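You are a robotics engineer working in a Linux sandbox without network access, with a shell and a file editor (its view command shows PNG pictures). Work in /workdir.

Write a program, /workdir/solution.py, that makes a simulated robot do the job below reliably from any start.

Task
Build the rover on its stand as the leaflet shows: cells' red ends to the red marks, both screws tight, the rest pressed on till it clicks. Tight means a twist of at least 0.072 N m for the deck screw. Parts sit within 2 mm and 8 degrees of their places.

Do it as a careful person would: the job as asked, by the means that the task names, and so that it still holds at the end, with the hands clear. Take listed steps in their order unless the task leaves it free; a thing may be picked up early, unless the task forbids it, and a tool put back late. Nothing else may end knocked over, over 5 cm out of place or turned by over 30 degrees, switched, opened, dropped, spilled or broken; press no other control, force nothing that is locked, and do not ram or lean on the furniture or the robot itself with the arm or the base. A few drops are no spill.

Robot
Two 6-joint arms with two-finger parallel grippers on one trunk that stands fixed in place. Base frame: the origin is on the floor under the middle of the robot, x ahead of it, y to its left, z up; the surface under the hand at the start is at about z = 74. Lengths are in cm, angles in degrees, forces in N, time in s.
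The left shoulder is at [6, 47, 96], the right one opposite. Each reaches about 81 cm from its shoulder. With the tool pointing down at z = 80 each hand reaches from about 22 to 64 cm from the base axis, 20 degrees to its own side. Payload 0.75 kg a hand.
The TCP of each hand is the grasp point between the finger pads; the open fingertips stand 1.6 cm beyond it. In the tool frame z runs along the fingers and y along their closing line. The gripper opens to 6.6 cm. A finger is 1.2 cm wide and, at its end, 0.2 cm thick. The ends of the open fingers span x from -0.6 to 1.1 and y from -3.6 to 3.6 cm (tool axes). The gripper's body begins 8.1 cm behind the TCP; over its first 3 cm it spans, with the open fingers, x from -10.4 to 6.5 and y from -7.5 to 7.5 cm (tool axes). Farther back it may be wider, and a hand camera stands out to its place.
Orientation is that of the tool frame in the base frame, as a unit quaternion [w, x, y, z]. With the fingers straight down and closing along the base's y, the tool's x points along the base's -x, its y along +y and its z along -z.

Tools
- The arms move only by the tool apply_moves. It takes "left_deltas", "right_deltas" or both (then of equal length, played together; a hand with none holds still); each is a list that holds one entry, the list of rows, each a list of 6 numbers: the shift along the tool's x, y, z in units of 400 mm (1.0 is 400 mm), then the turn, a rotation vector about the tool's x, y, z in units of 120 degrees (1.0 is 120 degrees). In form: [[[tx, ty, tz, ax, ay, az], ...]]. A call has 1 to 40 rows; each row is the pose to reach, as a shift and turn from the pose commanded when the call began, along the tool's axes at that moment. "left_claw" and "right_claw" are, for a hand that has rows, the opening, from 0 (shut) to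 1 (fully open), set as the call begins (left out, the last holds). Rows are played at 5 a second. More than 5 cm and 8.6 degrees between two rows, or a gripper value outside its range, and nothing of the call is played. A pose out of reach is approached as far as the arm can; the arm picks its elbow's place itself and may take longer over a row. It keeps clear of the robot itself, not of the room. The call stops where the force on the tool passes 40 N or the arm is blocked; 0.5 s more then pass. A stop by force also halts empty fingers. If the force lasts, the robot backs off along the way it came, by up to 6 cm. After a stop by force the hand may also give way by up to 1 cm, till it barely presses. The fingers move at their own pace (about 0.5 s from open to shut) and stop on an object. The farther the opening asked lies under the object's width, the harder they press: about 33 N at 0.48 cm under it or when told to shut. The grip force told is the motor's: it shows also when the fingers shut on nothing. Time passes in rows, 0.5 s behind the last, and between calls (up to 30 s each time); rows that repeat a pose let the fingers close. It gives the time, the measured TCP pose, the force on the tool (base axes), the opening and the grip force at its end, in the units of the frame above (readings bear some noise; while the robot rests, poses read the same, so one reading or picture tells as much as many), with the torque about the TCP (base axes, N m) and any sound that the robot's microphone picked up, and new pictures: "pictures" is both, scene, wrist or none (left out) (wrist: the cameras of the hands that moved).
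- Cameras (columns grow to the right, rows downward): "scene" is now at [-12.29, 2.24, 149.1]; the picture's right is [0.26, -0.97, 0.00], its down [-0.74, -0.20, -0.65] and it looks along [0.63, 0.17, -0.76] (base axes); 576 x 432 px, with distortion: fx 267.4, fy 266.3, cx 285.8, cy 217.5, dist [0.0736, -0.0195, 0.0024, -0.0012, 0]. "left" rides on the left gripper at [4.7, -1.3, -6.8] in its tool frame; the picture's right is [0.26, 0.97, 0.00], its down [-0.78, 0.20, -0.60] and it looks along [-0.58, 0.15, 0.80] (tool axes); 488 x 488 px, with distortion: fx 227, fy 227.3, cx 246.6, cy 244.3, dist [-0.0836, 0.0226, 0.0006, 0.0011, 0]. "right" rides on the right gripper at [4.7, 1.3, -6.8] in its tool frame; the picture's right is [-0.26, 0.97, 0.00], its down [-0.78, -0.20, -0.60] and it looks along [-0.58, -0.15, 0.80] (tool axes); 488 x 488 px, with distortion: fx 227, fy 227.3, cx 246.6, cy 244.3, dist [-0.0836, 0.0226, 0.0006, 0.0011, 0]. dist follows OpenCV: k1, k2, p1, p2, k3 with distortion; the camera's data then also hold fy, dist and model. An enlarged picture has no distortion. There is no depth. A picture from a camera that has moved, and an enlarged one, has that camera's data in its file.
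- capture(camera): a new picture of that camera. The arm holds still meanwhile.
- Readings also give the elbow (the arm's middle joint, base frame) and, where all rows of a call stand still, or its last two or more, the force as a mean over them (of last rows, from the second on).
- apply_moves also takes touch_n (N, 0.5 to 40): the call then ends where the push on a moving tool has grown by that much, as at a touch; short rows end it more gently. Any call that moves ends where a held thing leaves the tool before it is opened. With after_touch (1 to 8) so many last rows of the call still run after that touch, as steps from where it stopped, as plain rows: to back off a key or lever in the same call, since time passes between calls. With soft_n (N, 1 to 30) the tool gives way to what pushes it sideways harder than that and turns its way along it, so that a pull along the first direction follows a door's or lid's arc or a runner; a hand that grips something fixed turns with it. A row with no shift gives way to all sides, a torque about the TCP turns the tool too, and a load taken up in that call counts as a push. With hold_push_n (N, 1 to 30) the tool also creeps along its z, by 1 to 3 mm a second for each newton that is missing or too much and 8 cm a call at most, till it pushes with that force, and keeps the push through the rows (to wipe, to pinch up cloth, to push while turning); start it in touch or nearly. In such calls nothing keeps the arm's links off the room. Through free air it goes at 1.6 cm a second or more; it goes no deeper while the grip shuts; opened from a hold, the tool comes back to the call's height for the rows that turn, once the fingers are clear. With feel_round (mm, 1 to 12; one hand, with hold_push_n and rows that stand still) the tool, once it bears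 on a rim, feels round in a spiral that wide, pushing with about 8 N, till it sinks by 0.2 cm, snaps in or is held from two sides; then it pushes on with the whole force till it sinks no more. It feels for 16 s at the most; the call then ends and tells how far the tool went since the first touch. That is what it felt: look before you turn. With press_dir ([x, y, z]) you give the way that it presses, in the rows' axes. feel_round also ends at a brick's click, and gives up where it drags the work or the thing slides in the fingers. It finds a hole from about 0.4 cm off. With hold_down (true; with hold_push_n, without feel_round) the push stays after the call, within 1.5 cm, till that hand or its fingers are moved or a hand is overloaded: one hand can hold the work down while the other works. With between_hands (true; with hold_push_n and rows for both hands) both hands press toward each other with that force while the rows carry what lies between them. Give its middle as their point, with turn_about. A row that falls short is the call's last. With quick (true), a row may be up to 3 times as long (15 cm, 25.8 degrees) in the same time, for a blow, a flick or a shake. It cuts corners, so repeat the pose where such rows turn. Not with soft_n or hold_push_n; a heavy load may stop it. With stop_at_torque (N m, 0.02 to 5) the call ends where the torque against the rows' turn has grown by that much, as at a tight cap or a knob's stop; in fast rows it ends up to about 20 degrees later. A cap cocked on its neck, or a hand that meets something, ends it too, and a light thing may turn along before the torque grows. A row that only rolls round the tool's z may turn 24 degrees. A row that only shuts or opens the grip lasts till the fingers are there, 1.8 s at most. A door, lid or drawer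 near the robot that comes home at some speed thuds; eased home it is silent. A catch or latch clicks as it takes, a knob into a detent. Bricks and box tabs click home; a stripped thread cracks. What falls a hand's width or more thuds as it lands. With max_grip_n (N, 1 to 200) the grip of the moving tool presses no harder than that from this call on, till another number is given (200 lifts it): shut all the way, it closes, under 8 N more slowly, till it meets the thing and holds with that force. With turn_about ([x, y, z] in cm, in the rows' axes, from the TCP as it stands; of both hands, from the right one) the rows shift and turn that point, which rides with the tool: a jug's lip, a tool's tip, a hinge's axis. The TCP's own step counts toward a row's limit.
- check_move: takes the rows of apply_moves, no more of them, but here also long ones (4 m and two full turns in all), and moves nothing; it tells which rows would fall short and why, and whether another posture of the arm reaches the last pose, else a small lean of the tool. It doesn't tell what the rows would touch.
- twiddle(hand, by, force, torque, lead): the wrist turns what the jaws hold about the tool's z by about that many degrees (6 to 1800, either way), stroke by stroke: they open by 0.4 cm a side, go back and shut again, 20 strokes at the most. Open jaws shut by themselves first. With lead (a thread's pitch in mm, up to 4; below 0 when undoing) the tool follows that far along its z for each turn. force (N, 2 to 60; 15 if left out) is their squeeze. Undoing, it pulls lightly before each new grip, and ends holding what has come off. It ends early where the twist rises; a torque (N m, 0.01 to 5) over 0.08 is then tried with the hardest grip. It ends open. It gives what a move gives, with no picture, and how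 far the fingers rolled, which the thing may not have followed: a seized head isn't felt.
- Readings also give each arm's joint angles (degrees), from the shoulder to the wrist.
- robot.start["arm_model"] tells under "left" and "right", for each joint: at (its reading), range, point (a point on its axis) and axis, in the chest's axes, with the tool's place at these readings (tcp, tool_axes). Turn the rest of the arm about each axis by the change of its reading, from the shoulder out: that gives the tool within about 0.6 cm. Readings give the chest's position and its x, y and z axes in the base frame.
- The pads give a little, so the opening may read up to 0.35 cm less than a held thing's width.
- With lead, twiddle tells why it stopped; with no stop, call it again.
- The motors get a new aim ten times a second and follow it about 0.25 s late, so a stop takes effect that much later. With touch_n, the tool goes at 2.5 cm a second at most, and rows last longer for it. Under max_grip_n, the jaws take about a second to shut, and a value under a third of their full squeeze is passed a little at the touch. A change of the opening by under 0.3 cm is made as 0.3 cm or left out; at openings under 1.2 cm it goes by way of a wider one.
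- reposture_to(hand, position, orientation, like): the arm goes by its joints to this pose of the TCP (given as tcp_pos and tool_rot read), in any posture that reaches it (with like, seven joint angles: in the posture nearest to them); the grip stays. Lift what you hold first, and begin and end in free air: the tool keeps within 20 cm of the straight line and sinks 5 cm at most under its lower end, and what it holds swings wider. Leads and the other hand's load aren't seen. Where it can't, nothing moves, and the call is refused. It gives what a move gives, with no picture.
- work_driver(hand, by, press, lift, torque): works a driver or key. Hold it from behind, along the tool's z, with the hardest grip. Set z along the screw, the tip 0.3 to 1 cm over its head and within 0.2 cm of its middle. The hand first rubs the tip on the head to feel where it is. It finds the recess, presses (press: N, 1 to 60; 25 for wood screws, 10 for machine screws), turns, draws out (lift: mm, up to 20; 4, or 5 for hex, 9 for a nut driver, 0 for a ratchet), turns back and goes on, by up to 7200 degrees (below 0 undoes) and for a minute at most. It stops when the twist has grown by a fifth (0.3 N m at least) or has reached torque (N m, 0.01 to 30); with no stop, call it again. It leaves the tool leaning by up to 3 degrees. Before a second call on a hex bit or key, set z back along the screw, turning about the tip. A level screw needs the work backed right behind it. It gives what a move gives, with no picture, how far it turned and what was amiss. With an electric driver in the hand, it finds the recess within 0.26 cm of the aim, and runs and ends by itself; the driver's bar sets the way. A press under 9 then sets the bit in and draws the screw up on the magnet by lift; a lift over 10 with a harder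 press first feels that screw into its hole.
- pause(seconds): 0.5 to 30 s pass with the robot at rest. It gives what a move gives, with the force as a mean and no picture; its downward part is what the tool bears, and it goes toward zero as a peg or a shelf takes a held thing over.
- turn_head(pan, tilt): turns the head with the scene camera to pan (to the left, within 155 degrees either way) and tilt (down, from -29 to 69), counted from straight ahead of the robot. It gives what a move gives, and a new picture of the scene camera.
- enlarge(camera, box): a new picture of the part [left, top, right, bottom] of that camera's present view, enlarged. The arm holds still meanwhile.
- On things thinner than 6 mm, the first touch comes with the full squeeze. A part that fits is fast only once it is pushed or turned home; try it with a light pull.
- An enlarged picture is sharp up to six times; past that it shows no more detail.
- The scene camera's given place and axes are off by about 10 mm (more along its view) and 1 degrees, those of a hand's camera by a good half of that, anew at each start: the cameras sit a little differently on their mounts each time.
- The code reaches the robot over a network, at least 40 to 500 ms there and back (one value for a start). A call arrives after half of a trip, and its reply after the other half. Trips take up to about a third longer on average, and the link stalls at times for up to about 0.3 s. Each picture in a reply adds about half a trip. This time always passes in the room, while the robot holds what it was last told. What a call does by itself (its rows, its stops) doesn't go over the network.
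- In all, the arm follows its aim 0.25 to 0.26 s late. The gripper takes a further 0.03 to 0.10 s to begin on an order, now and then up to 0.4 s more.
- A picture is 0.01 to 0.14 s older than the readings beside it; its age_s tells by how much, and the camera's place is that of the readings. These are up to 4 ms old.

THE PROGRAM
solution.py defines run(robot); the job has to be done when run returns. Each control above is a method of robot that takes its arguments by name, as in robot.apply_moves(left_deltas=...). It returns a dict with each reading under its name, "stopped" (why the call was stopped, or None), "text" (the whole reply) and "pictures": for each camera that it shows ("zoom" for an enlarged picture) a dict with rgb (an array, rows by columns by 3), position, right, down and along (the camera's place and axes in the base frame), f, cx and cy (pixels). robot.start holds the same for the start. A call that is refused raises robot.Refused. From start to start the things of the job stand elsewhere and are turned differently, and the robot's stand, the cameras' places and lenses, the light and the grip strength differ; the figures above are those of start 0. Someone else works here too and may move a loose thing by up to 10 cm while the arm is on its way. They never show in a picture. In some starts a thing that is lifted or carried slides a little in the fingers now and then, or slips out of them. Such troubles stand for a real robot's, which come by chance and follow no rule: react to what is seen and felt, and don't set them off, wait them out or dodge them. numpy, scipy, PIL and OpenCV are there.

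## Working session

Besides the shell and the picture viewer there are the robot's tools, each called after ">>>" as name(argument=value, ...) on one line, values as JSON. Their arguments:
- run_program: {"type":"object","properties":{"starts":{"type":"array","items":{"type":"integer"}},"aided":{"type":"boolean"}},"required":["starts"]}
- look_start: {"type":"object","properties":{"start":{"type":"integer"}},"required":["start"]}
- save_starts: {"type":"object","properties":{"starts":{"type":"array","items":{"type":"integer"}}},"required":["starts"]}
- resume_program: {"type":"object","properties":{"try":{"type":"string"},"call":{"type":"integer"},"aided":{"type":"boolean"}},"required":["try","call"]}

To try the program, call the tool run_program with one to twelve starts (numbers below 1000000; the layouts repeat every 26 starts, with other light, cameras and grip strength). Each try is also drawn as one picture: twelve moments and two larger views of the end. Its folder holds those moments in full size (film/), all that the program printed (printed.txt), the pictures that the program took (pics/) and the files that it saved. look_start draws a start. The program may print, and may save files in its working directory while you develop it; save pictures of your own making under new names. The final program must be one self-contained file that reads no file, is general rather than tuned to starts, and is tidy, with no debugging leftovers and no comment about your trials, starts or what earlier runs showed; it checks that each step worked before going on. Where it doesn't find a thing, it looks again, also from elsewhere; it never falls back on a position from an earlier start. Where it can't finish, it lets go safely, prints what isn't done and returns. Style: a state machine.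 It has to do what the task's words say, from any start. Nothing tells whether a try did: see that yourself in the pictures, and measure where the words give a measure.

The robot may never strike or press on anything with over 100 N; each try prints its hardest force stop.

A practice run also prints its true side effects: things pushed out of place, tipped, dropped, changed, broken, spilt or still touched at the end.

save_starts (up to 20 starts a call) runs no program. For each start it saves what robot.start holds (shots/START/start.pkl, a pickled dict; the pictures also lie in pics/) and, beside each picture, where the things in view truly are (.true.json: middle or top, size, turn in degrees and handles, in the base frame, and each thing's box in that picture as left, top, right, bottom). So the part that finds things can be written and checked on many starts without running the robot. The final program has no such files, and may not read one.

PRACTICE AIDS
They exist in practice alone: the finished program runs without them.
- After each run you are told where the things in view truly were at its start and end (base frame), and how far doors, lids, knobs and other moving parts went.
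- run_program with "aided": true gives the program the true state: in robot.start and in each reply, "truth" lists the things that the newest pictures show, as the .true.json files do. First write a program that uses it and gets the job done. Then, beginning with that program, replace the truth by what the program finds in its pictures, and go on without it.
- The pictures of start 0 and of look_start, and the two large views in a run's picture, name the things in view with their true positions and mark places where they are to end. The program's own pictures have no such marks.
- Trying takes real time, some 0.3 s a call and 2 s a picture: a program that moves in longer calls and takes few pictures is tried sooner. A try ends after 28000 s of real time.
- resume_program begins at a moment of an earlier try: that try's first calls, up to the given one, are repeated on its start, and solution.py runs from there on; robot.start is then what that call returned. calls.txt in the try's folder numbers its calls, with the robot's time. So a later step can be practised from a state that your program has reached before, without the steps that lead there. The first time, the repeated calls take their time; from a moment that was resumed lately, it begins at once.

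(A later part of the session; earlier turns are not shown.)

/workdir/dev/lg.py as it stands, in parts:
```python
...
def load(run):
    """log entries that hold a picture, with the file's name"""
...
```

```bash
cd /workdir && cat src/g_plan.py; cat dev/t10.py; cat dev/t6.py; cat dev/mk.sh; cat dev/hook.py; cat dev/e5.py; cat dev/s.py
```

```text
# ---------------------------------------------------------------- planning how to handle a part

class Seat:
    """Where a part belongs on the rover, and how it gets there."""

    def __init__(self, kind, t, stroke, spots, way=-EZ):
        self.kind, self.pose, self.stroke, self.way = kind, t, stroke, way
        self.spots = np.array(spots, float)  # where to press, in the part's frame


def wheel_seat(side):
    return Seat("wheel", spin(0, 90 - 90 * side, 0) @ shift(5.55, 5.95, 1.125 * side), 1.1, [(1.88, 0, 0)], -side * EX)


SEATS = [Seat("motor", shift(3.6, 3.975, 1.125), 0.9, [(0, 0.2, 1.125)]),
         Seat("motor", shift(-3.6, 3.975, 1.125) @ spin(0, 180, 0), 0.9, [(0, 0.2, -1.125)]),
         *[Seat("clip", shift(x, 2.2, 0), 2.3, [(0, 0, 2.7)]) for x in (3.6, -3.6)],
         Seat("cell", shift(0, -1.0, 0.925) @ spin(0, 0, 180), 0.9, [(0, 0, 0.925)]),
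         Seat("cell", shift(0, -4.1, 0.925), 0.9, [(0, 0, 0.925)]),
         Seat("bumper", shift(0, -6.4, 0), 0.95, [(4.2, 0, 1.25), (-4.2, 0, 1.25)]),
         Seat("deck", shift(0, 0, DECK_TOP), 0.85, [(0, 0.5, 0)]),
         *[Seat("screw", shift(x, y, DECK_TOP + 0.47), 0.85, [(0, 0, 0.41)]) for x, y in SCREW_HOLES],
         Seat("controller", shift(0, 0.7, DECK_TOP), 0.65, [(0, 0, 1.17)]),
         Seat("shield", shift(0, 0.7, DECK_TOP + 1.04), 0.65, [(0, 0, 1.8)]),
         Seat("sonar", shift(0, -5.08, DECK_TOP), 0.75, [(0, 0.13, 3.12)]),
         Seat("antenna", shift(0, 4.74, DECK_TOP), 0.85, [(0, 0, 6.0)]),
         Seat("red dome", shift(2, -3.1, DECK_TOP), 0.75, [(0, 0, 2.0)]),
         Seat("green dome", shift(-2, -3.1, DECK_TOP), 0.75, [(0, 0, 2.0)]),
         wheel_seat(1), wheel_seat(-1)]

# For each kind: the middle of a grip, the line on which the fingers close, the width there, and how poor a grip it is.
DOME_GRIPS = [((0, 0, 1.1), EX, 1.3, 0), ((0, 0, 1.0), EZ, 2.0, 1.5)]
GRIPS = {
    "motor": [((0, y, z), EX, 1.87, abs(y - 0.1)) for y in (0.1, 0.8, -1.6) for z in (0.35, -0.35)]
    + [((0, 0.1, 0), EZ, 2.25, 0.5)],
    "clip": [((0, 0, 1.9), EX, 3.4, 0), ((0, 0, 2.45), EY, 1.2, 0.3)] + [((x, 0, 1.35), EZ, 2.7, 1.5) for x in (-1.5, 1.5)],
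    "cell": [((x, 0, 0), EY, 1.85, 0.5 * abs(x)) for x in (0, -1, 1, -2.2, 2.2)],
    "bumper": [((x, -1.27, 0.9), EY, 0.625, 0.4 * abs(x)) for x in (0, -0.4, 0.4, -2.4, 2.4)]
    + [((x, -0.44, 0.7), EY, 2.28, 2.5) for x in (-4.2, 4.2)] + [((x, 0.1, 0.7), EX, 1.4, 3) for x in (-4.2, 4.2)],
    "deck": [((0, y, -0.3), EX, 5.79, 0.5 * abs(y - 0.3)) for y in (0.3, -1.2, 1.8, -3.5, 4.1)],
    "screw": [((0, 0, 0.2), EX, 0.9, 0), ((0, 0, -0.43), EZ, 1.68, 2.5)],
    "controller": [((0, y, 0.65), EX, 3.8, 0.6 * abs(y)) for y in (0, -1.5, 1.5)] + [((0, 0, 0.65), EY, 5.6, 0.7)],
    "shield": [((0, 0, 0.75), EX, 3.4, 0), ((0, 0, 1.1), EY, 3.52, 0.3)],
    "sonar": [((0, 0, 0.6), EX, 2.78, 0), ((0, 0.13, 1.9), EX, 4.5, 0.4), ((0, 0.13, 1.56), EZ, 3.12, 1.5)],
    "red dome": DOME_GRIPS, "green dome": DOME_GRIPS,
    "antenna": [((0, 0, 1.1), EX, 1.57, 0), ((0, 0, 3.0), EX, 0.54, 1.2)],
    "wheel": [((0.93, 0, 0), EY, 5.2, 0), ((0.94, 0, 1.3), EX, 1.88, 1.0)]}
BITES = ((0, 0.25, 0), (0, 0.55, 0.2), (0, 0.02, 0.8), (0.25, 0.2, 0.5), (-0.25, 0.2, 0.5))  # sideways, deep, how poor
ROUND = {"cell": EX, "wheel": EX, "screw": EZ, "antenna": EZ, "red dome": EZ, "green dome": EZ}
PICK_SLACK, RELEASE_SLACK, APPROACH, RELAY_COST = 1.1, 0.5, 4.0, 5.0


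def symmetries(kind):
    if kind in ROUND:
        return np.array([spin(*ROUND[kind] * angle) for angle in range(0, 360, 15)])
    return np.array([spin(0, 0, angle) for angle in ((0, 180) if kind in ("clip", "shield") else (0,))])


class Grasps:
    """The ways to hold a kind of part, as poses of the fingertips in the part's frame."""

    def __init__(self, kind):
        found = []
        for middle, across, width, poor in GRIPS[kind]:
            base = pose(np.c_[np.roll(across, -1), across, np.roll(across, 1)], middle)
            for flip, angle, (side, deep, worse) in itertools.product((0, 180), range(0, 360, 10), BITES):
                found.append((base @ spin(0, angle, 0) @ spin(0, 0, flip) @ shift(side, 0, deep), width, poor + worse))
        poses, widths, costs = map(np.array, zip(*found))
        keep = gaps([Thing(kind, np.eye(4))], *hand_spheres(poses, widths + 0.1)).min(1) > -0.03
        self.poses, self.widths, self.costs = poses[keep], widths[keep], costs[keep]

    def around(self, t, kind):
        """The poses (symmetry, grasp) of the fingertips on a part at a pose."""
        return t @ symmetries(kind)[:, None] @ self.poses


grasps_of = functools.cache(Grasps)


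def way_in(tips):
    """The way on which fingertips come down to their poses: half along the fingers, half from above."""
    return APPROACH * unit(tips[..., :3, 2] - EZ)


def backed(tips, way):
    out = tips.copy()
    out[..., :3, 3] -= way
    return out


def shortfall(room, wanted, weight):
    return np.where(room < 0, np.inf, weight * ramp(1 - room / wanted) ** 2)


def hand_costs(arm, tips, openings, things, lead_in=None):
    """How awkward it is for an arm to work at poses (..., 4, 4) of its fingertips; infinite where it can't.

    The hand comes and goes on its usual way, and also on a lead-in if one is given."""
    shape, tips = tips.shape[:-2], tips.reshape(-1, 4, 4)
    openings, costs = np.broadcast_to(openings, shape).ravel(), np.full(len(tips), np.inf)
    lowest = tips[:, 2, 3] - 0.5 * abs(tips[:, 2, 0]) - (openings / 2 + 0.15) * abs(tips[:, 2, 1]) - TABLE_TOP
    body = (tips[:, 2, :3] @ HAND_SPHERES[:, :3].T - HAND_SPHERES[:, 3]).min(1) + tips[:, 2, 3] - TABLE_TOP
    live = np.nonzero((lowest > 0) & (body > 0))[0]
    ways = [way_in(tips[live])] + ([] if lead_in is None else [np.broadcast_to(lead_in, (len(live), 3))])
    joints = arm.solve(np.array([tips[live]] + [backed(tips[live], way) for way in ways]))
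    found = (shortfall(joint_margin(joints).min(0), 12, 3) + shortfall(lowest[live], 0.2, 1.5)
             + shortfall(body[live], 2, 3) + 0.6 * (1 + tips[live, 2, 2]))
    if things:
        some = np.nonzero(found < np.inf)[0]
        centres, radii = arm.spheres(joints[0, some], openings[live[some]])
        room = np.min([gaps(things, centres, radii)] + [gaps(things, centres - way[some, None] * share, radii)
                                                        for way in ways for share in (0.2, 0.5, 1)], axis=0)
        found[some] += (shortfall(room[:, radii == 0].min(1) + 0.03, 0.4, 5) + shortfall(room[:, radii > 0].min(1), 2, 4))
    costs[live] = found
    return costs.reshape(shape)


class Options:
    """For each arm and grasp, the cheapest of some variants of a pose of the fingertips.

    Obstacles are taken into account only for those that come into question."""

    def __init__(self, bench, tips, openings, penalties, things, lead_in=None):
        self.bench, self.tips, self.things, self.lead_in = bench, tips, things, lead_in
        self.openings = np.broadcast_to(np.minimum(openings, FULL_OPENING), tips.shape[:2])
        self.penalties = np.broadcast_to(penalties, tips.shape[:2])
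        self.all = np.array([hand_costs(arm, tips, self.openings, (), lead_in) for arm in bench.arms]) + self.penalties
        self.costs, self.checked = self.all.min(1), np.zeros(self.all.shape, bool)

    def check(self, side, grasp, rest):
        """Whether the best variant of a grasp was checked already; if not, the most promising options now are."""
        if self.checked[side, self.all[side, :, grasp].argmin(), grasp]:
            return True
        promise = np.where(self.checked[side], np.inf, self.all[side] + rest)
        promise[self.all[side, :, grasp].argmin(), grasp] = -1
        order = np.argsort(promise.ravel())[:60]
        some = np.unravel_index(order[promise.ravel()[order] < np.inf], promise.shape)
        self.all[side][some] = self.penalties[some] + hand_costs(self.bench.arms[side], self.tips[some],
                                                                 self.openings[some], self.things, self.lead_in)
        self.checked[side][some], self.costs = True, self.all.min(1)
        return False

    def chosen(self, side, grasp):
        variant = self.all[side, :, grasp].argmin()
        return self.tips[variant, grasp], self.openings[variant, grasp]


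def pick_options(bench, part):
    """The grasps on a lying part, also askew: it then turns into line as the fingers close."""
    grasps = grasps_of(part.kind)
    straight = grasps.around(part.pose, part.kind)
    tips, askew = [], np.repeat([0, -12, 12, -24, 24], len(straight))[:, None]
    for angle in askew[::len(straight), 0]:
        tips.append(straight.copy())
        tips[-1][..., :3, :3] = turn(0, 0, angle) @ straight[..., :3, :3]
    tips = np.concatenate(tips)
    penalties = grasps.costs + abs(askew) / 6 + 8 * tips[..., 2, 1] ** 2
    return Options(bench, tips, grasps.widths + PICK_SLACK + abs(askew) * (0.02 + 0.008 * grasps.widths), penalties,
                   bench.things(), -2.5 * EZ)


def seat_options(bench, seat, without=()):
    grasps, t = grasps_of(seat.kind), bench.rover @ seat.pose
    return Options(bench, grasps.around(t, seat.kind), grasps.widths + RELEASE_SLACK, 2 * grasps.costs,
                   bench.things(without), bench.rover[:3, :3] @ seat.way * (seat.stroke + 1.5))


def free_places(bench, part, count):
    """Places on the table that are well clear of everything else, spread out and near to the arms."""
    places = np.array(list(itertools.product(np.arange(24, 56.0), np.arange(-50, 51.0), [TABLE_TOP + 0.6])))
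    places = places[bench.inside(places) > 0.5 * part.shape.radius - 2]
    room = gaps(bench.things([part]), places, most=7.0)
    chosen = []
    while len(chosen) < count and len(places):
        best = (room - 0.05 * places[:, 0] - 0.03 * abs(places[:, 1])).argmax()
        chosen.append(places[best] - 0.6 * EZ)
        apart = np.linalg.norm(places - places[best], axis=1) > 8
        places, room = places[apart], room[apart]
    return chosen


class Plan:
    """The next move with a part: to its seat if one grasp will do for that, else to a place on the table."""

    def __init__(self, bench, part, seat, relays):
        self.part, self.cost = part, np.inf
        self.picks, self.stops = pick_options(bench, part), [seat_options(bench, seat, [part])]
        if relays:
            self.add_stops(bench)
        for _ in range(300):
            moves = self.cheapest()
            if not moves or all([options.check(side, grasp, rest) for options, side, grasp, rest in moves]):
                break
        else:
            return
        if moves:
            (_, side, grasp, rest), (stop, *_) = moves[:2]
            grasps = grasps_of(part.kind)
            self.arm, self.cost = bench.arms[side], self.picks.costs[side, grasp] + rest[grasp]
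            self.grasp, self.width = grasps.poses[grasp], grasps.widths[grasp]
            tips, self.opening = self.picks.chosen(side, grasp)
            self.pick = inv(part.pose) @ tips
            self.goal, self.direct = stop.chosen(side, grasp)[0] @ inv(self.grasp), stop is self.stops[0]

    def add_stops(self, bench):
        kind, grasps, others = self.part.kind, grasps_of(self.part.kind), bench.things([self.part])
        for place in free_places(bench, self.part, 9):
            for rest, risk in TABLE_RESTS[kind]:
                upright = kind in ROUND and abs((rest[:3, :3] @ ROUND[kind])[2]) > 0.9
                for t in yawed([rest], place, 360 if upright else 20):
                    room = gaps(others, apply(t, SHAPES[kind].hull)).min()
                    if room > 1:
                        tips = grasps.around(t, kind)
                        tips = tips if upright or kind not in ROUND else tips[::12]
                        self.stops.append(Options(bench, tips, grasps.widths + PICK_SLACK,
                                                  grasps.costs + risk + (3 - room) / 4, others, -2.5 * EZ))

    def cheapest(self):
        """The cheapest chain of pickings and settings down, each as options, arm, grasp and the cost of the rest."""
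        costs = np.array([stop.costs for stop in self.stops])
        onward = [np.r_[0, np.full(len(costs) - 1, np.inf)]]
        for _ in range(2 if len(costs) > 1 else 0):
            carried = (costs + onward[-1][:, None, None]).min(0)
            onward.append(np.r_[0, RELAY_COST + (costs[1:] + carried).min((1, 2))])
        moves, source = [], self.picks
        for later in onward[::-1]:
            options = costs + later[:, None, None]
            total = source.costs + options.min(0)
            if total.min() == np.inf:
                return None
            side, grasp = np.unravel_index(total.argmin(), total.shape)
            stop = self.stops[options[:, side, grasp].argmin()]
            moves += [(source, side, grasp, options.min(0)[side]), (stop, side, grasp, source.costs[side])]
            if stop is self.stops[0]:
                return moves
            source = stop


def best_plan(bench, parts, seat):
    """The best plan for any of some like parts."""
    best = min((Plan(bench, part, seat, False) for part in parts), key=lambda plan: plan.cost)
    if best.cost > RELAY_COST + 3:
        best = min([best] + [Plan(bench, part, seat, True) for part in parts], key=lambda plan: plan.cost)
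    if best.cost == np.inf:
        raise Trouble(f"there is no way to bring the {seat.kind} to its place")
    return best
import sys; args=sys.argv[1:]; __name__='m'
exec(open('/workdir/dev/t6.py').read())
for n in args:
    b,v=bench(n); out=[]
    for a in b.arms: a.parked=True
    for seat in SEATS:
        t0=time.time(); parts=[p for p in b.loose if p.kind==seat.kind]; txt=seat.kind[:4]
        if not parts: out.append(txt+' none'); b.fitted.append(Thing(seat.kind,b.rover@seat.pose)); continue
        for k in range(4):
            try: p=best_plan(b,parts,seat)
            except Trouble:
                o=Plan(b,parts[0],seat,False); txt+=f' FAIL pick {o.picks.costs.min(1)} seat {o.stops[0].costs.min(1)} at {parts[0].centre}'; p=o; break
            tilt=lambda t:round(angle_between(t[:3,2],-EZ))
            txt+=f' {p.arm.hand[0]}{p.cost:.1f}({tilt(p.part.pose@p.pick)}>{tilt(p.goal@p.grasp)})'; parts=[p.part]
            if p.direct: break
            p.part.pose=p.goal
        b.loose.remove(p.part); b.fitted.append(Thing(seat.kind,b.rover@seat.pose)); out.append(txt+(f' {time.time()-t0:.0f}s' if time.time()-t0>2 else ''))
    print(n,b.rover[:2,3],'; '.join(out),flush=True)
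exec(open('/workdir/dev/s.py').read())
class Fake:
    def __init__(s,n): s.start=pickle.load(open(f'/workdir/shots/{n}/start.pkl','rb'))
def bench(n):
    d=glob.glob(f'/workdir/runs/0[01][09]_start{n}/mosaic.pkl')[0]; m=pickle.load(open(d,'rb')); v=View(m['image'].astype(np.float32),m['focal'],m['centre'],m['eye'])
    b=Bench(Fake(n)); b.find_station(v); b.survey(v); return b,v
if __name__=='__main__':
  ims=[]
  for n in sys.argv[1:]:
    t0=time.time(); b,v=bench(n); T=json.load(open(glob.glob(f'/workdir/shots/{n}/pics/*scene*.true.json')[0]))['things']
    E=[]; lost=[]
    for t in T:
        k=t['name'].split()[-1].replace('sensor','sonar'); c=[x for x in b.loose if k in x.kind]
        d=min([x.centre-t['centre'] for x in c],key=norm,default=np.full(3,9.)); E.append(d)
    E=np.array(E); m=np.median(E,0); lost=[t['name'] for t,e in zip(T,E) if norm(e-m)>1.6]
    print(n,round(time.time()-t0),'off',m,'lost',lost,'missing',{k:b.missing(k) for k in KIT if b.missing(k)},'leaf',log6(inv(b.rover)@b.fixtures[4].pose)[[0,1,5]],'rover',b.rover[:2,3],[round(float(v.hsv[tuple(v.pixels(apply(b.rover,p)).astype(int)[::-1])][0])) for p in((-4.9,-1.5,0),(4.9,-4.6,0))] )
    im=show(v)
    for t in b.things()[3:]: draw(im,v,t.shape,t.pose)
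    g=np.dstack(np.meshgrid(np.arange(0,2040,8),np.arange(0,1000,8))).reshape(-1,2); 
    for u in g[abs(b.inside(v.ground(g,74)))<.3]: cv2.circle(im,tuple(map(int,u)),2,(0,200,0),-1)
    ims.append(cv2.resize(im[:900],None,fx=.48,fy=.48,interpolation=cv2.INTER_AREA))
  sheet(ims[:6],2)
#!/bin/bash
# mk.sh [dev files...] -> solution.py
cd /workdir; cat src/*.py $(for f in "$@"; do echo dev/$f.py; done) > solution.py; python3 -c "import ast;ast.parse(open('solution.py').read())" && wc -l solution.py
# ---- development only
import pickle,time,os,traceback
np.set_printoptions(suppress=True,precision=2,linewidth=200)
LOG=[]
def show(v,g=.8): return np.ascontiguousarray((np.clip(v.image/1.15,0,1)**g*255).astype(np.uint8)[...,::-1])
def draw(im,v,shape,t,k=1,col=(255,0,255),others=()):
    v.cover(others); s=Sketch(v,shape,t,600)
    for u in (s.at+.5)*k-.5: cv2.circle(im,tuple(np.round(u*8).astype(int)),4,col,-1,cv2.LINE_AA,3)
    return im
def keep(v): return dict(image=v.image.astype(np.float16),focal=v.focal,centre=v.centre,eye=v.eye.copy())
_note=Arm.note_lags
def note_lags(self,aim,ways,travel):
    LOG.append(dict(tag='lag',hand=self.hand,aim=aim,q=self.joints,ways=ways,travel=travel,pred=self.aims(self.joints,ways))); _note(self,aim,ways,travel)
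Arm.note_lags=note_lags
def run(robot):
    t0=time.time(); b=Bench(robot)
    try:
        for a in b.arms: b.park(a)
        robot.turn_head(pan=0,tilt=52)
        v=b.overview(); pickle.dump(keep(v),open('mosaic.pkl','wb'))
        b.find_station(v); b.survey(v)
        print('missing',{k:b.missing(k) for k in KIT if b.missing(k)},round(time.time()-t0))
        rng=np.random.default_rng(1); R=b.rover; sh=SHAPES['chassis']; LOG.append(dict(tag='rover',R=R))
        for a in b.arms:
            for o in (6.6,3.5):
                a.set_opening(o); F=Shape(finger_solids(a.opening)[0]); w=a.camera.look(a.eye(),apply(a.tips(),F.points),.8)
                f=locate(w,F,[a.tips()],1.,a.spread(lambda s:a.eye()@inv(a.lens(s)),F.centre)+np.diag([.01]*3+[.1]*3),a.fingers()[1:])
                LOG.append(dict(tag='finger',hand=a.hand,o=a.opening,rel=inv(w.eye)@f.pose,score=f.score,mount=a.mount))
                E=a.eye(); a.learn(lambda s:E@inv(a.lens(s)),f.pose,f.information,F.centre)
            a.set_opening(6.6)
            sc=[]
            for k in range(13):
                c=apply(R,[rng.uniform(-4,4),rng.uniform(-5,5),0]); Q=b.viewpoints(a,c,(8,11) if k<10 else (12,18))
                if not len(Q): Q=b.viewpoints(a,c,(14,18))
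                if not len(Q): continue
                q=Q[rng.integers(len(Q))]; b.go(a,q); e1=step_to(a.tips(),a.tips(q),np.zeros(3)); a.settle(a.tips(q)); e2=step_to(a.tips(),a.tips(q),np.zeros(3))
                LOG.append(dict(tag='settle',e1=e1,e2=e2))
                E=a.eye(); pred=lambda s:E@inv(a.eye(s))@R; S=a.spread(pred,sh.centre)*2+np.diag([.04]*3+[.3]*3); r=2*np.sqrt(np.trace(S[:3,:3]))
                w=a.camera.look(E,apply(R,sh.hull),min(r,3)); fs=[]
                for d in ([np.zeros(6)]+list(rng.multivariate_normal(np.zeros(6),S/2,3))):
                    f=locate(w,sh,[nudged(R,apply(R,sh.centre),d)],min(r,5),S,a.fingers()+[(SHAPES['stand'],R)][:0])
                    if f: fs.append(f)
                    if f and f.score>.85: break
                if not fs: continue
                f=max(fs,key=lambda f:f.score); sc.append(round(f.score,2))
                LOG.append(dict(tag='view',hand=a.hand,q=a.joints,rel=inv(E)@f.pose,score=f.score,info=f.information,E=E,mount=a.mount,err=step_to(R,f.pose,sh.centre),aim=inverse(a.hand,a.aim)))
                if k<3: pickle.dump(keep(w)|dict(T=f.pose,tips=a.tips()),open(f'w_{a.hand}{k}.pkl','wb'))
                if f.score>.7: a.learn(pred,f.pose,f.information,sh.centre)
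            print(a.hand,sc); b.park(a)
    except Exception: traceback.print_exc()
    pickle.dump(LOG,open('log.pkl','wb')); print('wall',round(time.time()-t0))
import sys,glob,time,json,pickle; sys.path.insert(0,'/workdir/dev')
from lg import load
for _f in sorted(glob.glob('/workdir/src/*.py')): exec(compile(open(_f).read(),_f,'exec'))
np.set_printoptions(suppress=True,precision=2,linewidth=200)
def camT(p): return pose(np.c_[p['right'],p['down'],p['along']],p['position'])
def rpose(r,h):
    q=r[h+'_tool_rot']; return pose(Rotation.from_quat([q[1],q[2],q[3],q[0]]).as_matrix(),r[h+'_tcp_pos'])
def rgb(p): return cv2.imread(p['file'])[...,::-1]
def show(v,g=.8): return np.ascontiguousarray((np.clip(v.image/1.15,0,1)**g*255).astype(np.uint8)[...,::-1])
def draw(im,v,shape,t,k=1,col=(255,0,255),others=()):
    v.cover(others); s=Sketch(v,shape,t,600)
    for u in (s.at+.5)*k-.5: cv2.circle(im,tuple(np.round(u*8).astype(int)),4,col,-1,cv2.LINE_AA,3)
    return im
def crop(v,shape,t,size=300,others=(),text='',pad=12):
    c=v.pixels(apply(t,shape.points)); p=v.patch(c.min(0)-pad,c.max(0)+pad,1.); k=size/max(p.size)
    im=draw(cv2.resize(show(p),None,fx=k,fy=k,interpolation=cv2.INTER_CUBIC),p,shape,t,k,others=others)
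    cv2.putText(im,text,(2,12),0,.45,(255,0,0),1); return im
def sheet(ims,cols,name='a'):
    h=max(i.shape[0] for i in ims); w=max(i.shape[1] for i in ims); rows=(len(ims)+cols-1)//cols; M=np.zeros((rows*h,cols*w,3),np.uint8)
    for k,i in enumerate(ims): y,x=(k//cols)*h,(k%cols)*w; M[y:y+i.shape[0],x:x+i.shape[1]]=i
    cv2.imwrite(f'/workdir/v/{name}.png',M)
exec(open('/workdir/dev/bundle.py').read())
def mosaic(run,k=1.):
    L=[p for p in load(run) if p['tag']=='tile']; p=L[0]; f=1200*k; W,H=int(2400*k),int(900*k); c=np.array([W/2,H*.55]); out=np.zeros((H,W,3),np.float32)
    eye=camT(p); u,v=np.meshgrid(np.arange(W)-c[0],np.arange(H)-c[1])
    for p in L:
        m=(np.dstack([u,v])/f*p['f']+[p['cx']-.5,p['cy']-.5]).astype(np.float32)
        im=rgb(p); ok=((m>1)&(m<np.array(im.shape[1::-1])-2)).all(2)
        out[ok]=cv2.remap(im,m,None,cv2.INTER_CUBIC)[ok]
    V=View(out,f,c,eye); lo,hi=V.pixels([[62,30,74],[32,-15,74]]).astype(int); mid=out[lo[1]:hi[1],lo[0]:hi[0]]
    tint=table_tint(mid); b=balanced(mid,tint); V.image=out/np.float32(mid.mean((0,1))/b.mean((0,1)))
    V.image[out.sum(2)==0]=.9
    return V
def plot(series,title='',size=(330,260)):
    "series: list of (x,y) drawn as dots"
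    im=np.full((size[1],size[0],3),255,np.uint8); X=np.concatenate([np.ravel(s[0]) for s in series]); Y=np.concatenate([np.ravel(s[1]) for s in series]); ok=np.isfinite(X+Y)
    lo=np.array([X[ok].min(),Y[ok].min()]); hi=np.array([X[ok].max(),Y[ok].max()])+1e-9; f=lambda x,y:(int(10+(x-lo[0])/(hi[0]-lo[0])*(size[0]-20)),int(size[1]-20-(y-lo[1])/(hi[1]-lo[1])*(size[1]-40)))
    cv2.line(im,f(lo[0],0),f(hi[0],0),(200,200,200)); cv2.line(im,f(0,lo[1]),f(0,hi[1]),(200,200,200))
    for k,s in enumerate(series):
        for x,y in zip(np.ravel(s[0]),np.ravel(s[1])):
            if np.isfinite(x+y): cv2.circle(im,f(x,y),2,[(200,0,0),(0,0,220),(0,150,0),(0,140,200),(160,0,160),(120,120,0),(0,0,0),(120,120,120)][k%8],-1)
    cv2.putText(im,f'{title} y {lo[1]:.2f}..{hi[1]:.2f}',(3,13),0,.45,(0,0,0)); cv2.putText(im,f'x {lo[0]:.2f}..{hi[0]:.2f}',(3,size[1]-4),0,.45,(0,0,0)); cv2.rectangle(im,(0,0),(size[0]-1,size[1]-1),(0,0,0)); return im
```

```bash
cd /workdir && python3 - <<'E'
import pickle,numpy as np
d=pickle.load(open('shots/1/start.pkl','rb'))
print(d.keys()); print(d['arm_model']['right'])
E
cat dev/t8.py dev/t9.py; cat dev/e7.py; ls runs v
```

```text
dict_keys(['stopped', 'text', 'time_s', 'left_tcp_pos', 'left_tool_rot', 'left_wrist_force', 'left_torque', 'left_gripper_width', 'left_gripper_force', 'left_joint angles', 'left_elbow', 'right_tcp_pos', 'right_tool_rot', 'right_wrist_force', 'right_torque', 'right_gripper_width', 'right_gripper_force', 'right_joint angles', 'right_elbow', 'chest position', 'chest axes', 'head pan, tilt', 'pictures', 'arm_model'])
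{'at': [51.75, 16.27, 0.0, 79.49, 0.01, 85.0, 51.61], 'range': [[-175.0, 175.0], [-104.0, 70.0], [0.0, 0.0], [2.0, 178.0], [-175.0, 175.0], [-105.0, 126.0], [-175.0, 175.0]], 'point': [[6.0, -47.0, -4.81], [6.0, -47.0, 0.0], [6.0, -47.0, 0.0], [14.74, -35.91, 27.13], [27.06, -20.28, 25.13], [33.22, -12.47, 24.12], [33.13, -12.58, 13.65]], 'axis': [[0.0, 0.0, 1.0], [-0.7853, 0.6191, 0.0], [0.0, 0.0, 0.0], [-0.7853, 0.6191, 0.0], [0.616, 0.7814, -0.1003], [-0.7853, 0.6191, 0.0002], [-0.0084, -0.0102, -0.9999]], 'slides': [False, False, False, False, False, False, False], 'tcp': [33.06, -12.67, 4.15], 'tool_axes': [[-1.0, -0.0017, 0.0076], [-0.0017, 0.9999, -0.0102], [-0.0076, -0.0102, -0.9999]]}
import sys; sys.argv=['x']; __name__='m'
exec(open('/workdir/dev/t7.py').read())
D=[]
for S in sets:
    x,(r,rl),q=fit(S[:4]+([],),''); M=S[3][0]['mount']@exp6(x[12:18])
    D.append(np.r_[np.ravel([log6(M@f['rel']) for f in S[4]]),x[6:18]])
D=np.array(D); print('tips 6.6/3.5 mean',D.mean(0)[:12],'\nstd',D.std(0)[:12],'\ndiff',(D[:,:6]-D[:,6:12]).mean(0),(D[:,:6]-D[:,6:12]).std(0)); print('zeros,mount',D.mean(0)[12:],D.std(0)[12:])
print(np.array([[f['score'] for f in S[4]] for S in sets]).T)
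P=[[] for _ in range(12)]; E1=[];E2=[]
for f in sorted(glob.glob('/workdir/runs/0[01][09]_start*/log.pkl')):
    L=pickle.load(open(f,'rb')); E1+=[e['e1'] for e in L if e['tag']=='settle']; E2+=[e['e2'] for e in L if e['tag']=='settle']
    for h in HANDS:
        G=[e for e in L if e['tag']=='lag' and e['hand']==h][1:]; q=np.array([e['q'] for e in G]); a=np.array([e['aim'] for e in G]); w=np.array([e['ways'] for e in G]); tr=np.array([e['travel'] for e in G]); lv=joint_torques(h,q,HAND_MIDDLE,EZ)
        row=[]
        for j in range(6):
            ok=(abs(w[:,j])>.9); P[j].append(np.c_[lv[:,j],(a-q)[:,j],w[:,j],tr][ok])
print('after go',np.percentile(np.linalg.norm(np.array(E1)[:,:3],axis=1),[50,90,99,100]),'settled',np.percentile(np.linalg.norm(np.array(E2)[:,:3],axis=1),[50,90,99,100]),np.percentile(np.linalg.norm(np.array(E2)[:,3:],axis=1),[50,90,99,100]))
ims=[]
for j in range(6):
    X=[]
    for d in P[j]:
        A=np.c_[d[:,0]*0+1,d[:,2],d[:,0],abs(d[:,0])*d[:,2]]; x=np.linalg.lstsq(A,d[:,1],rcond=1e-4)[0]; X.append(np.r_[x,np.std(A@x-d[:,1])])
    print(j,np.mean(X,0),np.std(X,0))
    for sel in(lambda d:d[:,3]>5,lambda d:d[:,3]<5):
        d=np.vstack(P[j][:8]); d=d[sel(d)]; x=d[:,0] if 0<j<5 else np.arange(len(d)); ims.append(plot([(x[d[:,2]*s>0],d[d[:,2]*s>0,1]) for s in(1,-1)],size=(260,260)))
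sheet(ims[::2]+ims[1::2],6)
exec(open('/workdir/dev/s.py').read())
P=[[] for _ in range(6)]
for f in sorted(glob.glob('/workdir/runs/0[01][09]_start*/log.pkl')):
    if 'start10' in f: continue
    L=pickle.load(open(f,'rb'))
    for h in HANDS:
        G=[e for e in L if e['tag']=='lag' and e['hand']==h][1:]; q=np.array([e['q'] for e in G]); a=np.array([e['aim'] for e in G]); w=np.array([e['ways'] for e in G]); lv=joint_torques(h,q,HAND_MIDDLE,EZ)
        for j in range(6): P[j].append(np.c_[lv[:,j],(a-q)[:,j],w[:,j]][abs(w[:,j])>.9])
for j in range(6):
    des=lambda d:np.c_[d[:,0]*0+1,d[:,2],d[:,0],abs(d[:,0])*d[:,2]]
    d=np.vstack(P[j]); x=np.linalg.lstsq(des(d),d[:,1],rcond=1e-4)[0]
    X=np.array([np.linalg.lstsq(des(d)[:,:2],d[:,1]-des(d)@x,rcond=None)[0] for d in P[j]])
    print(j,x,'per-arm sd',X.std(0),'res',np.mean([np.std(d[:,1]-des(d)@x-des(d)[:,:2]@k) for d,k in zip(P[j],X)]).round(2))
import re
def run(robot):
    b=Bench(robot); a=b.arms[1]
    for x in b.arms: b.park(x)
    for name,R,p0,p1 in [('down',spin(0,180,0),(34,0,92),(10,0,92)),('down hi',spin(0,180,0),(34,-5,105),(10,-5,105)),('down y-15',spin(0,180,0),(34,-15,92),(8,-15,92)),('down y-28',spin(0,180,0),(34,-28,92),(8,-28,92)),
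        ('down low',spin(0,180,0),(34,-10,80),(12,-10,80)),('flip low',spin(0,0,150)@spin(0,180,0),(34,-10,80),(12,-10,80)),
        ('tilt',spin(0,135,0),(48,0,86),(20,0,86)),('tilt y-15',spin(0,135,0),(48,-15,86),(20,-15,86)),('tilt y-25',spin(0,135,0),(48,-25,86),(20,-25,86)),('tilt70',spin(0,110,0),(50,-12,86),(25,-12,86)),('base',spin(0,180,0),(36,-47,82),(14,-47,82)),('base2',spin(0,140,0),(46,-47,82),(20,-47,82))]:
        q=inverse('right',shift(*p0)@R); up=shift(0,0,0)
        T=between(shift(*p0)@R,shift(*p1)@R,25); pre=forward('right',a.paced(sweep('right',a.joints,q),(12,25)))
        rows=[(log6(inv(a.aim)@t)/np.repeat([40,120],3)).tolist() for t in list(pre)+list(T[1:])]
        try: t=robot.check_move(right_deltas=[rows])['text']
        except Exception as e: t=str(e)
        m=re.search(r'row (\d+)',t); k=int(m.group(1))-len(pre) if m else -1
        if k>0:
            qq=inverse('right',T[k]); e,w,_,_=links('right',qq); print(name,'tcp',T[k][:3,3],'wrist',w,'elbow',e,'q',qq.round(0),t[m.start():][:110].replace('\n',' '))
        else: print(name,k,t[:200])
runs:
002_start1
003_start0
004_start0
005_start0
006_start0
007_start0
008_start1
008_start10
008_start11
008_start12
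008_start2
008_start3
008_start4
008_start5
008_start6
008_start7
008_start8
008_start9
009_start1
010_start0
010_start10
010_start11
010_start12
010_start2
010_start3
010_start4
010_start5
010_start6
010_start7
010_start8
010_start9
011_start10
012_start10

v:
a.png
b.png
c.png
st.png
```

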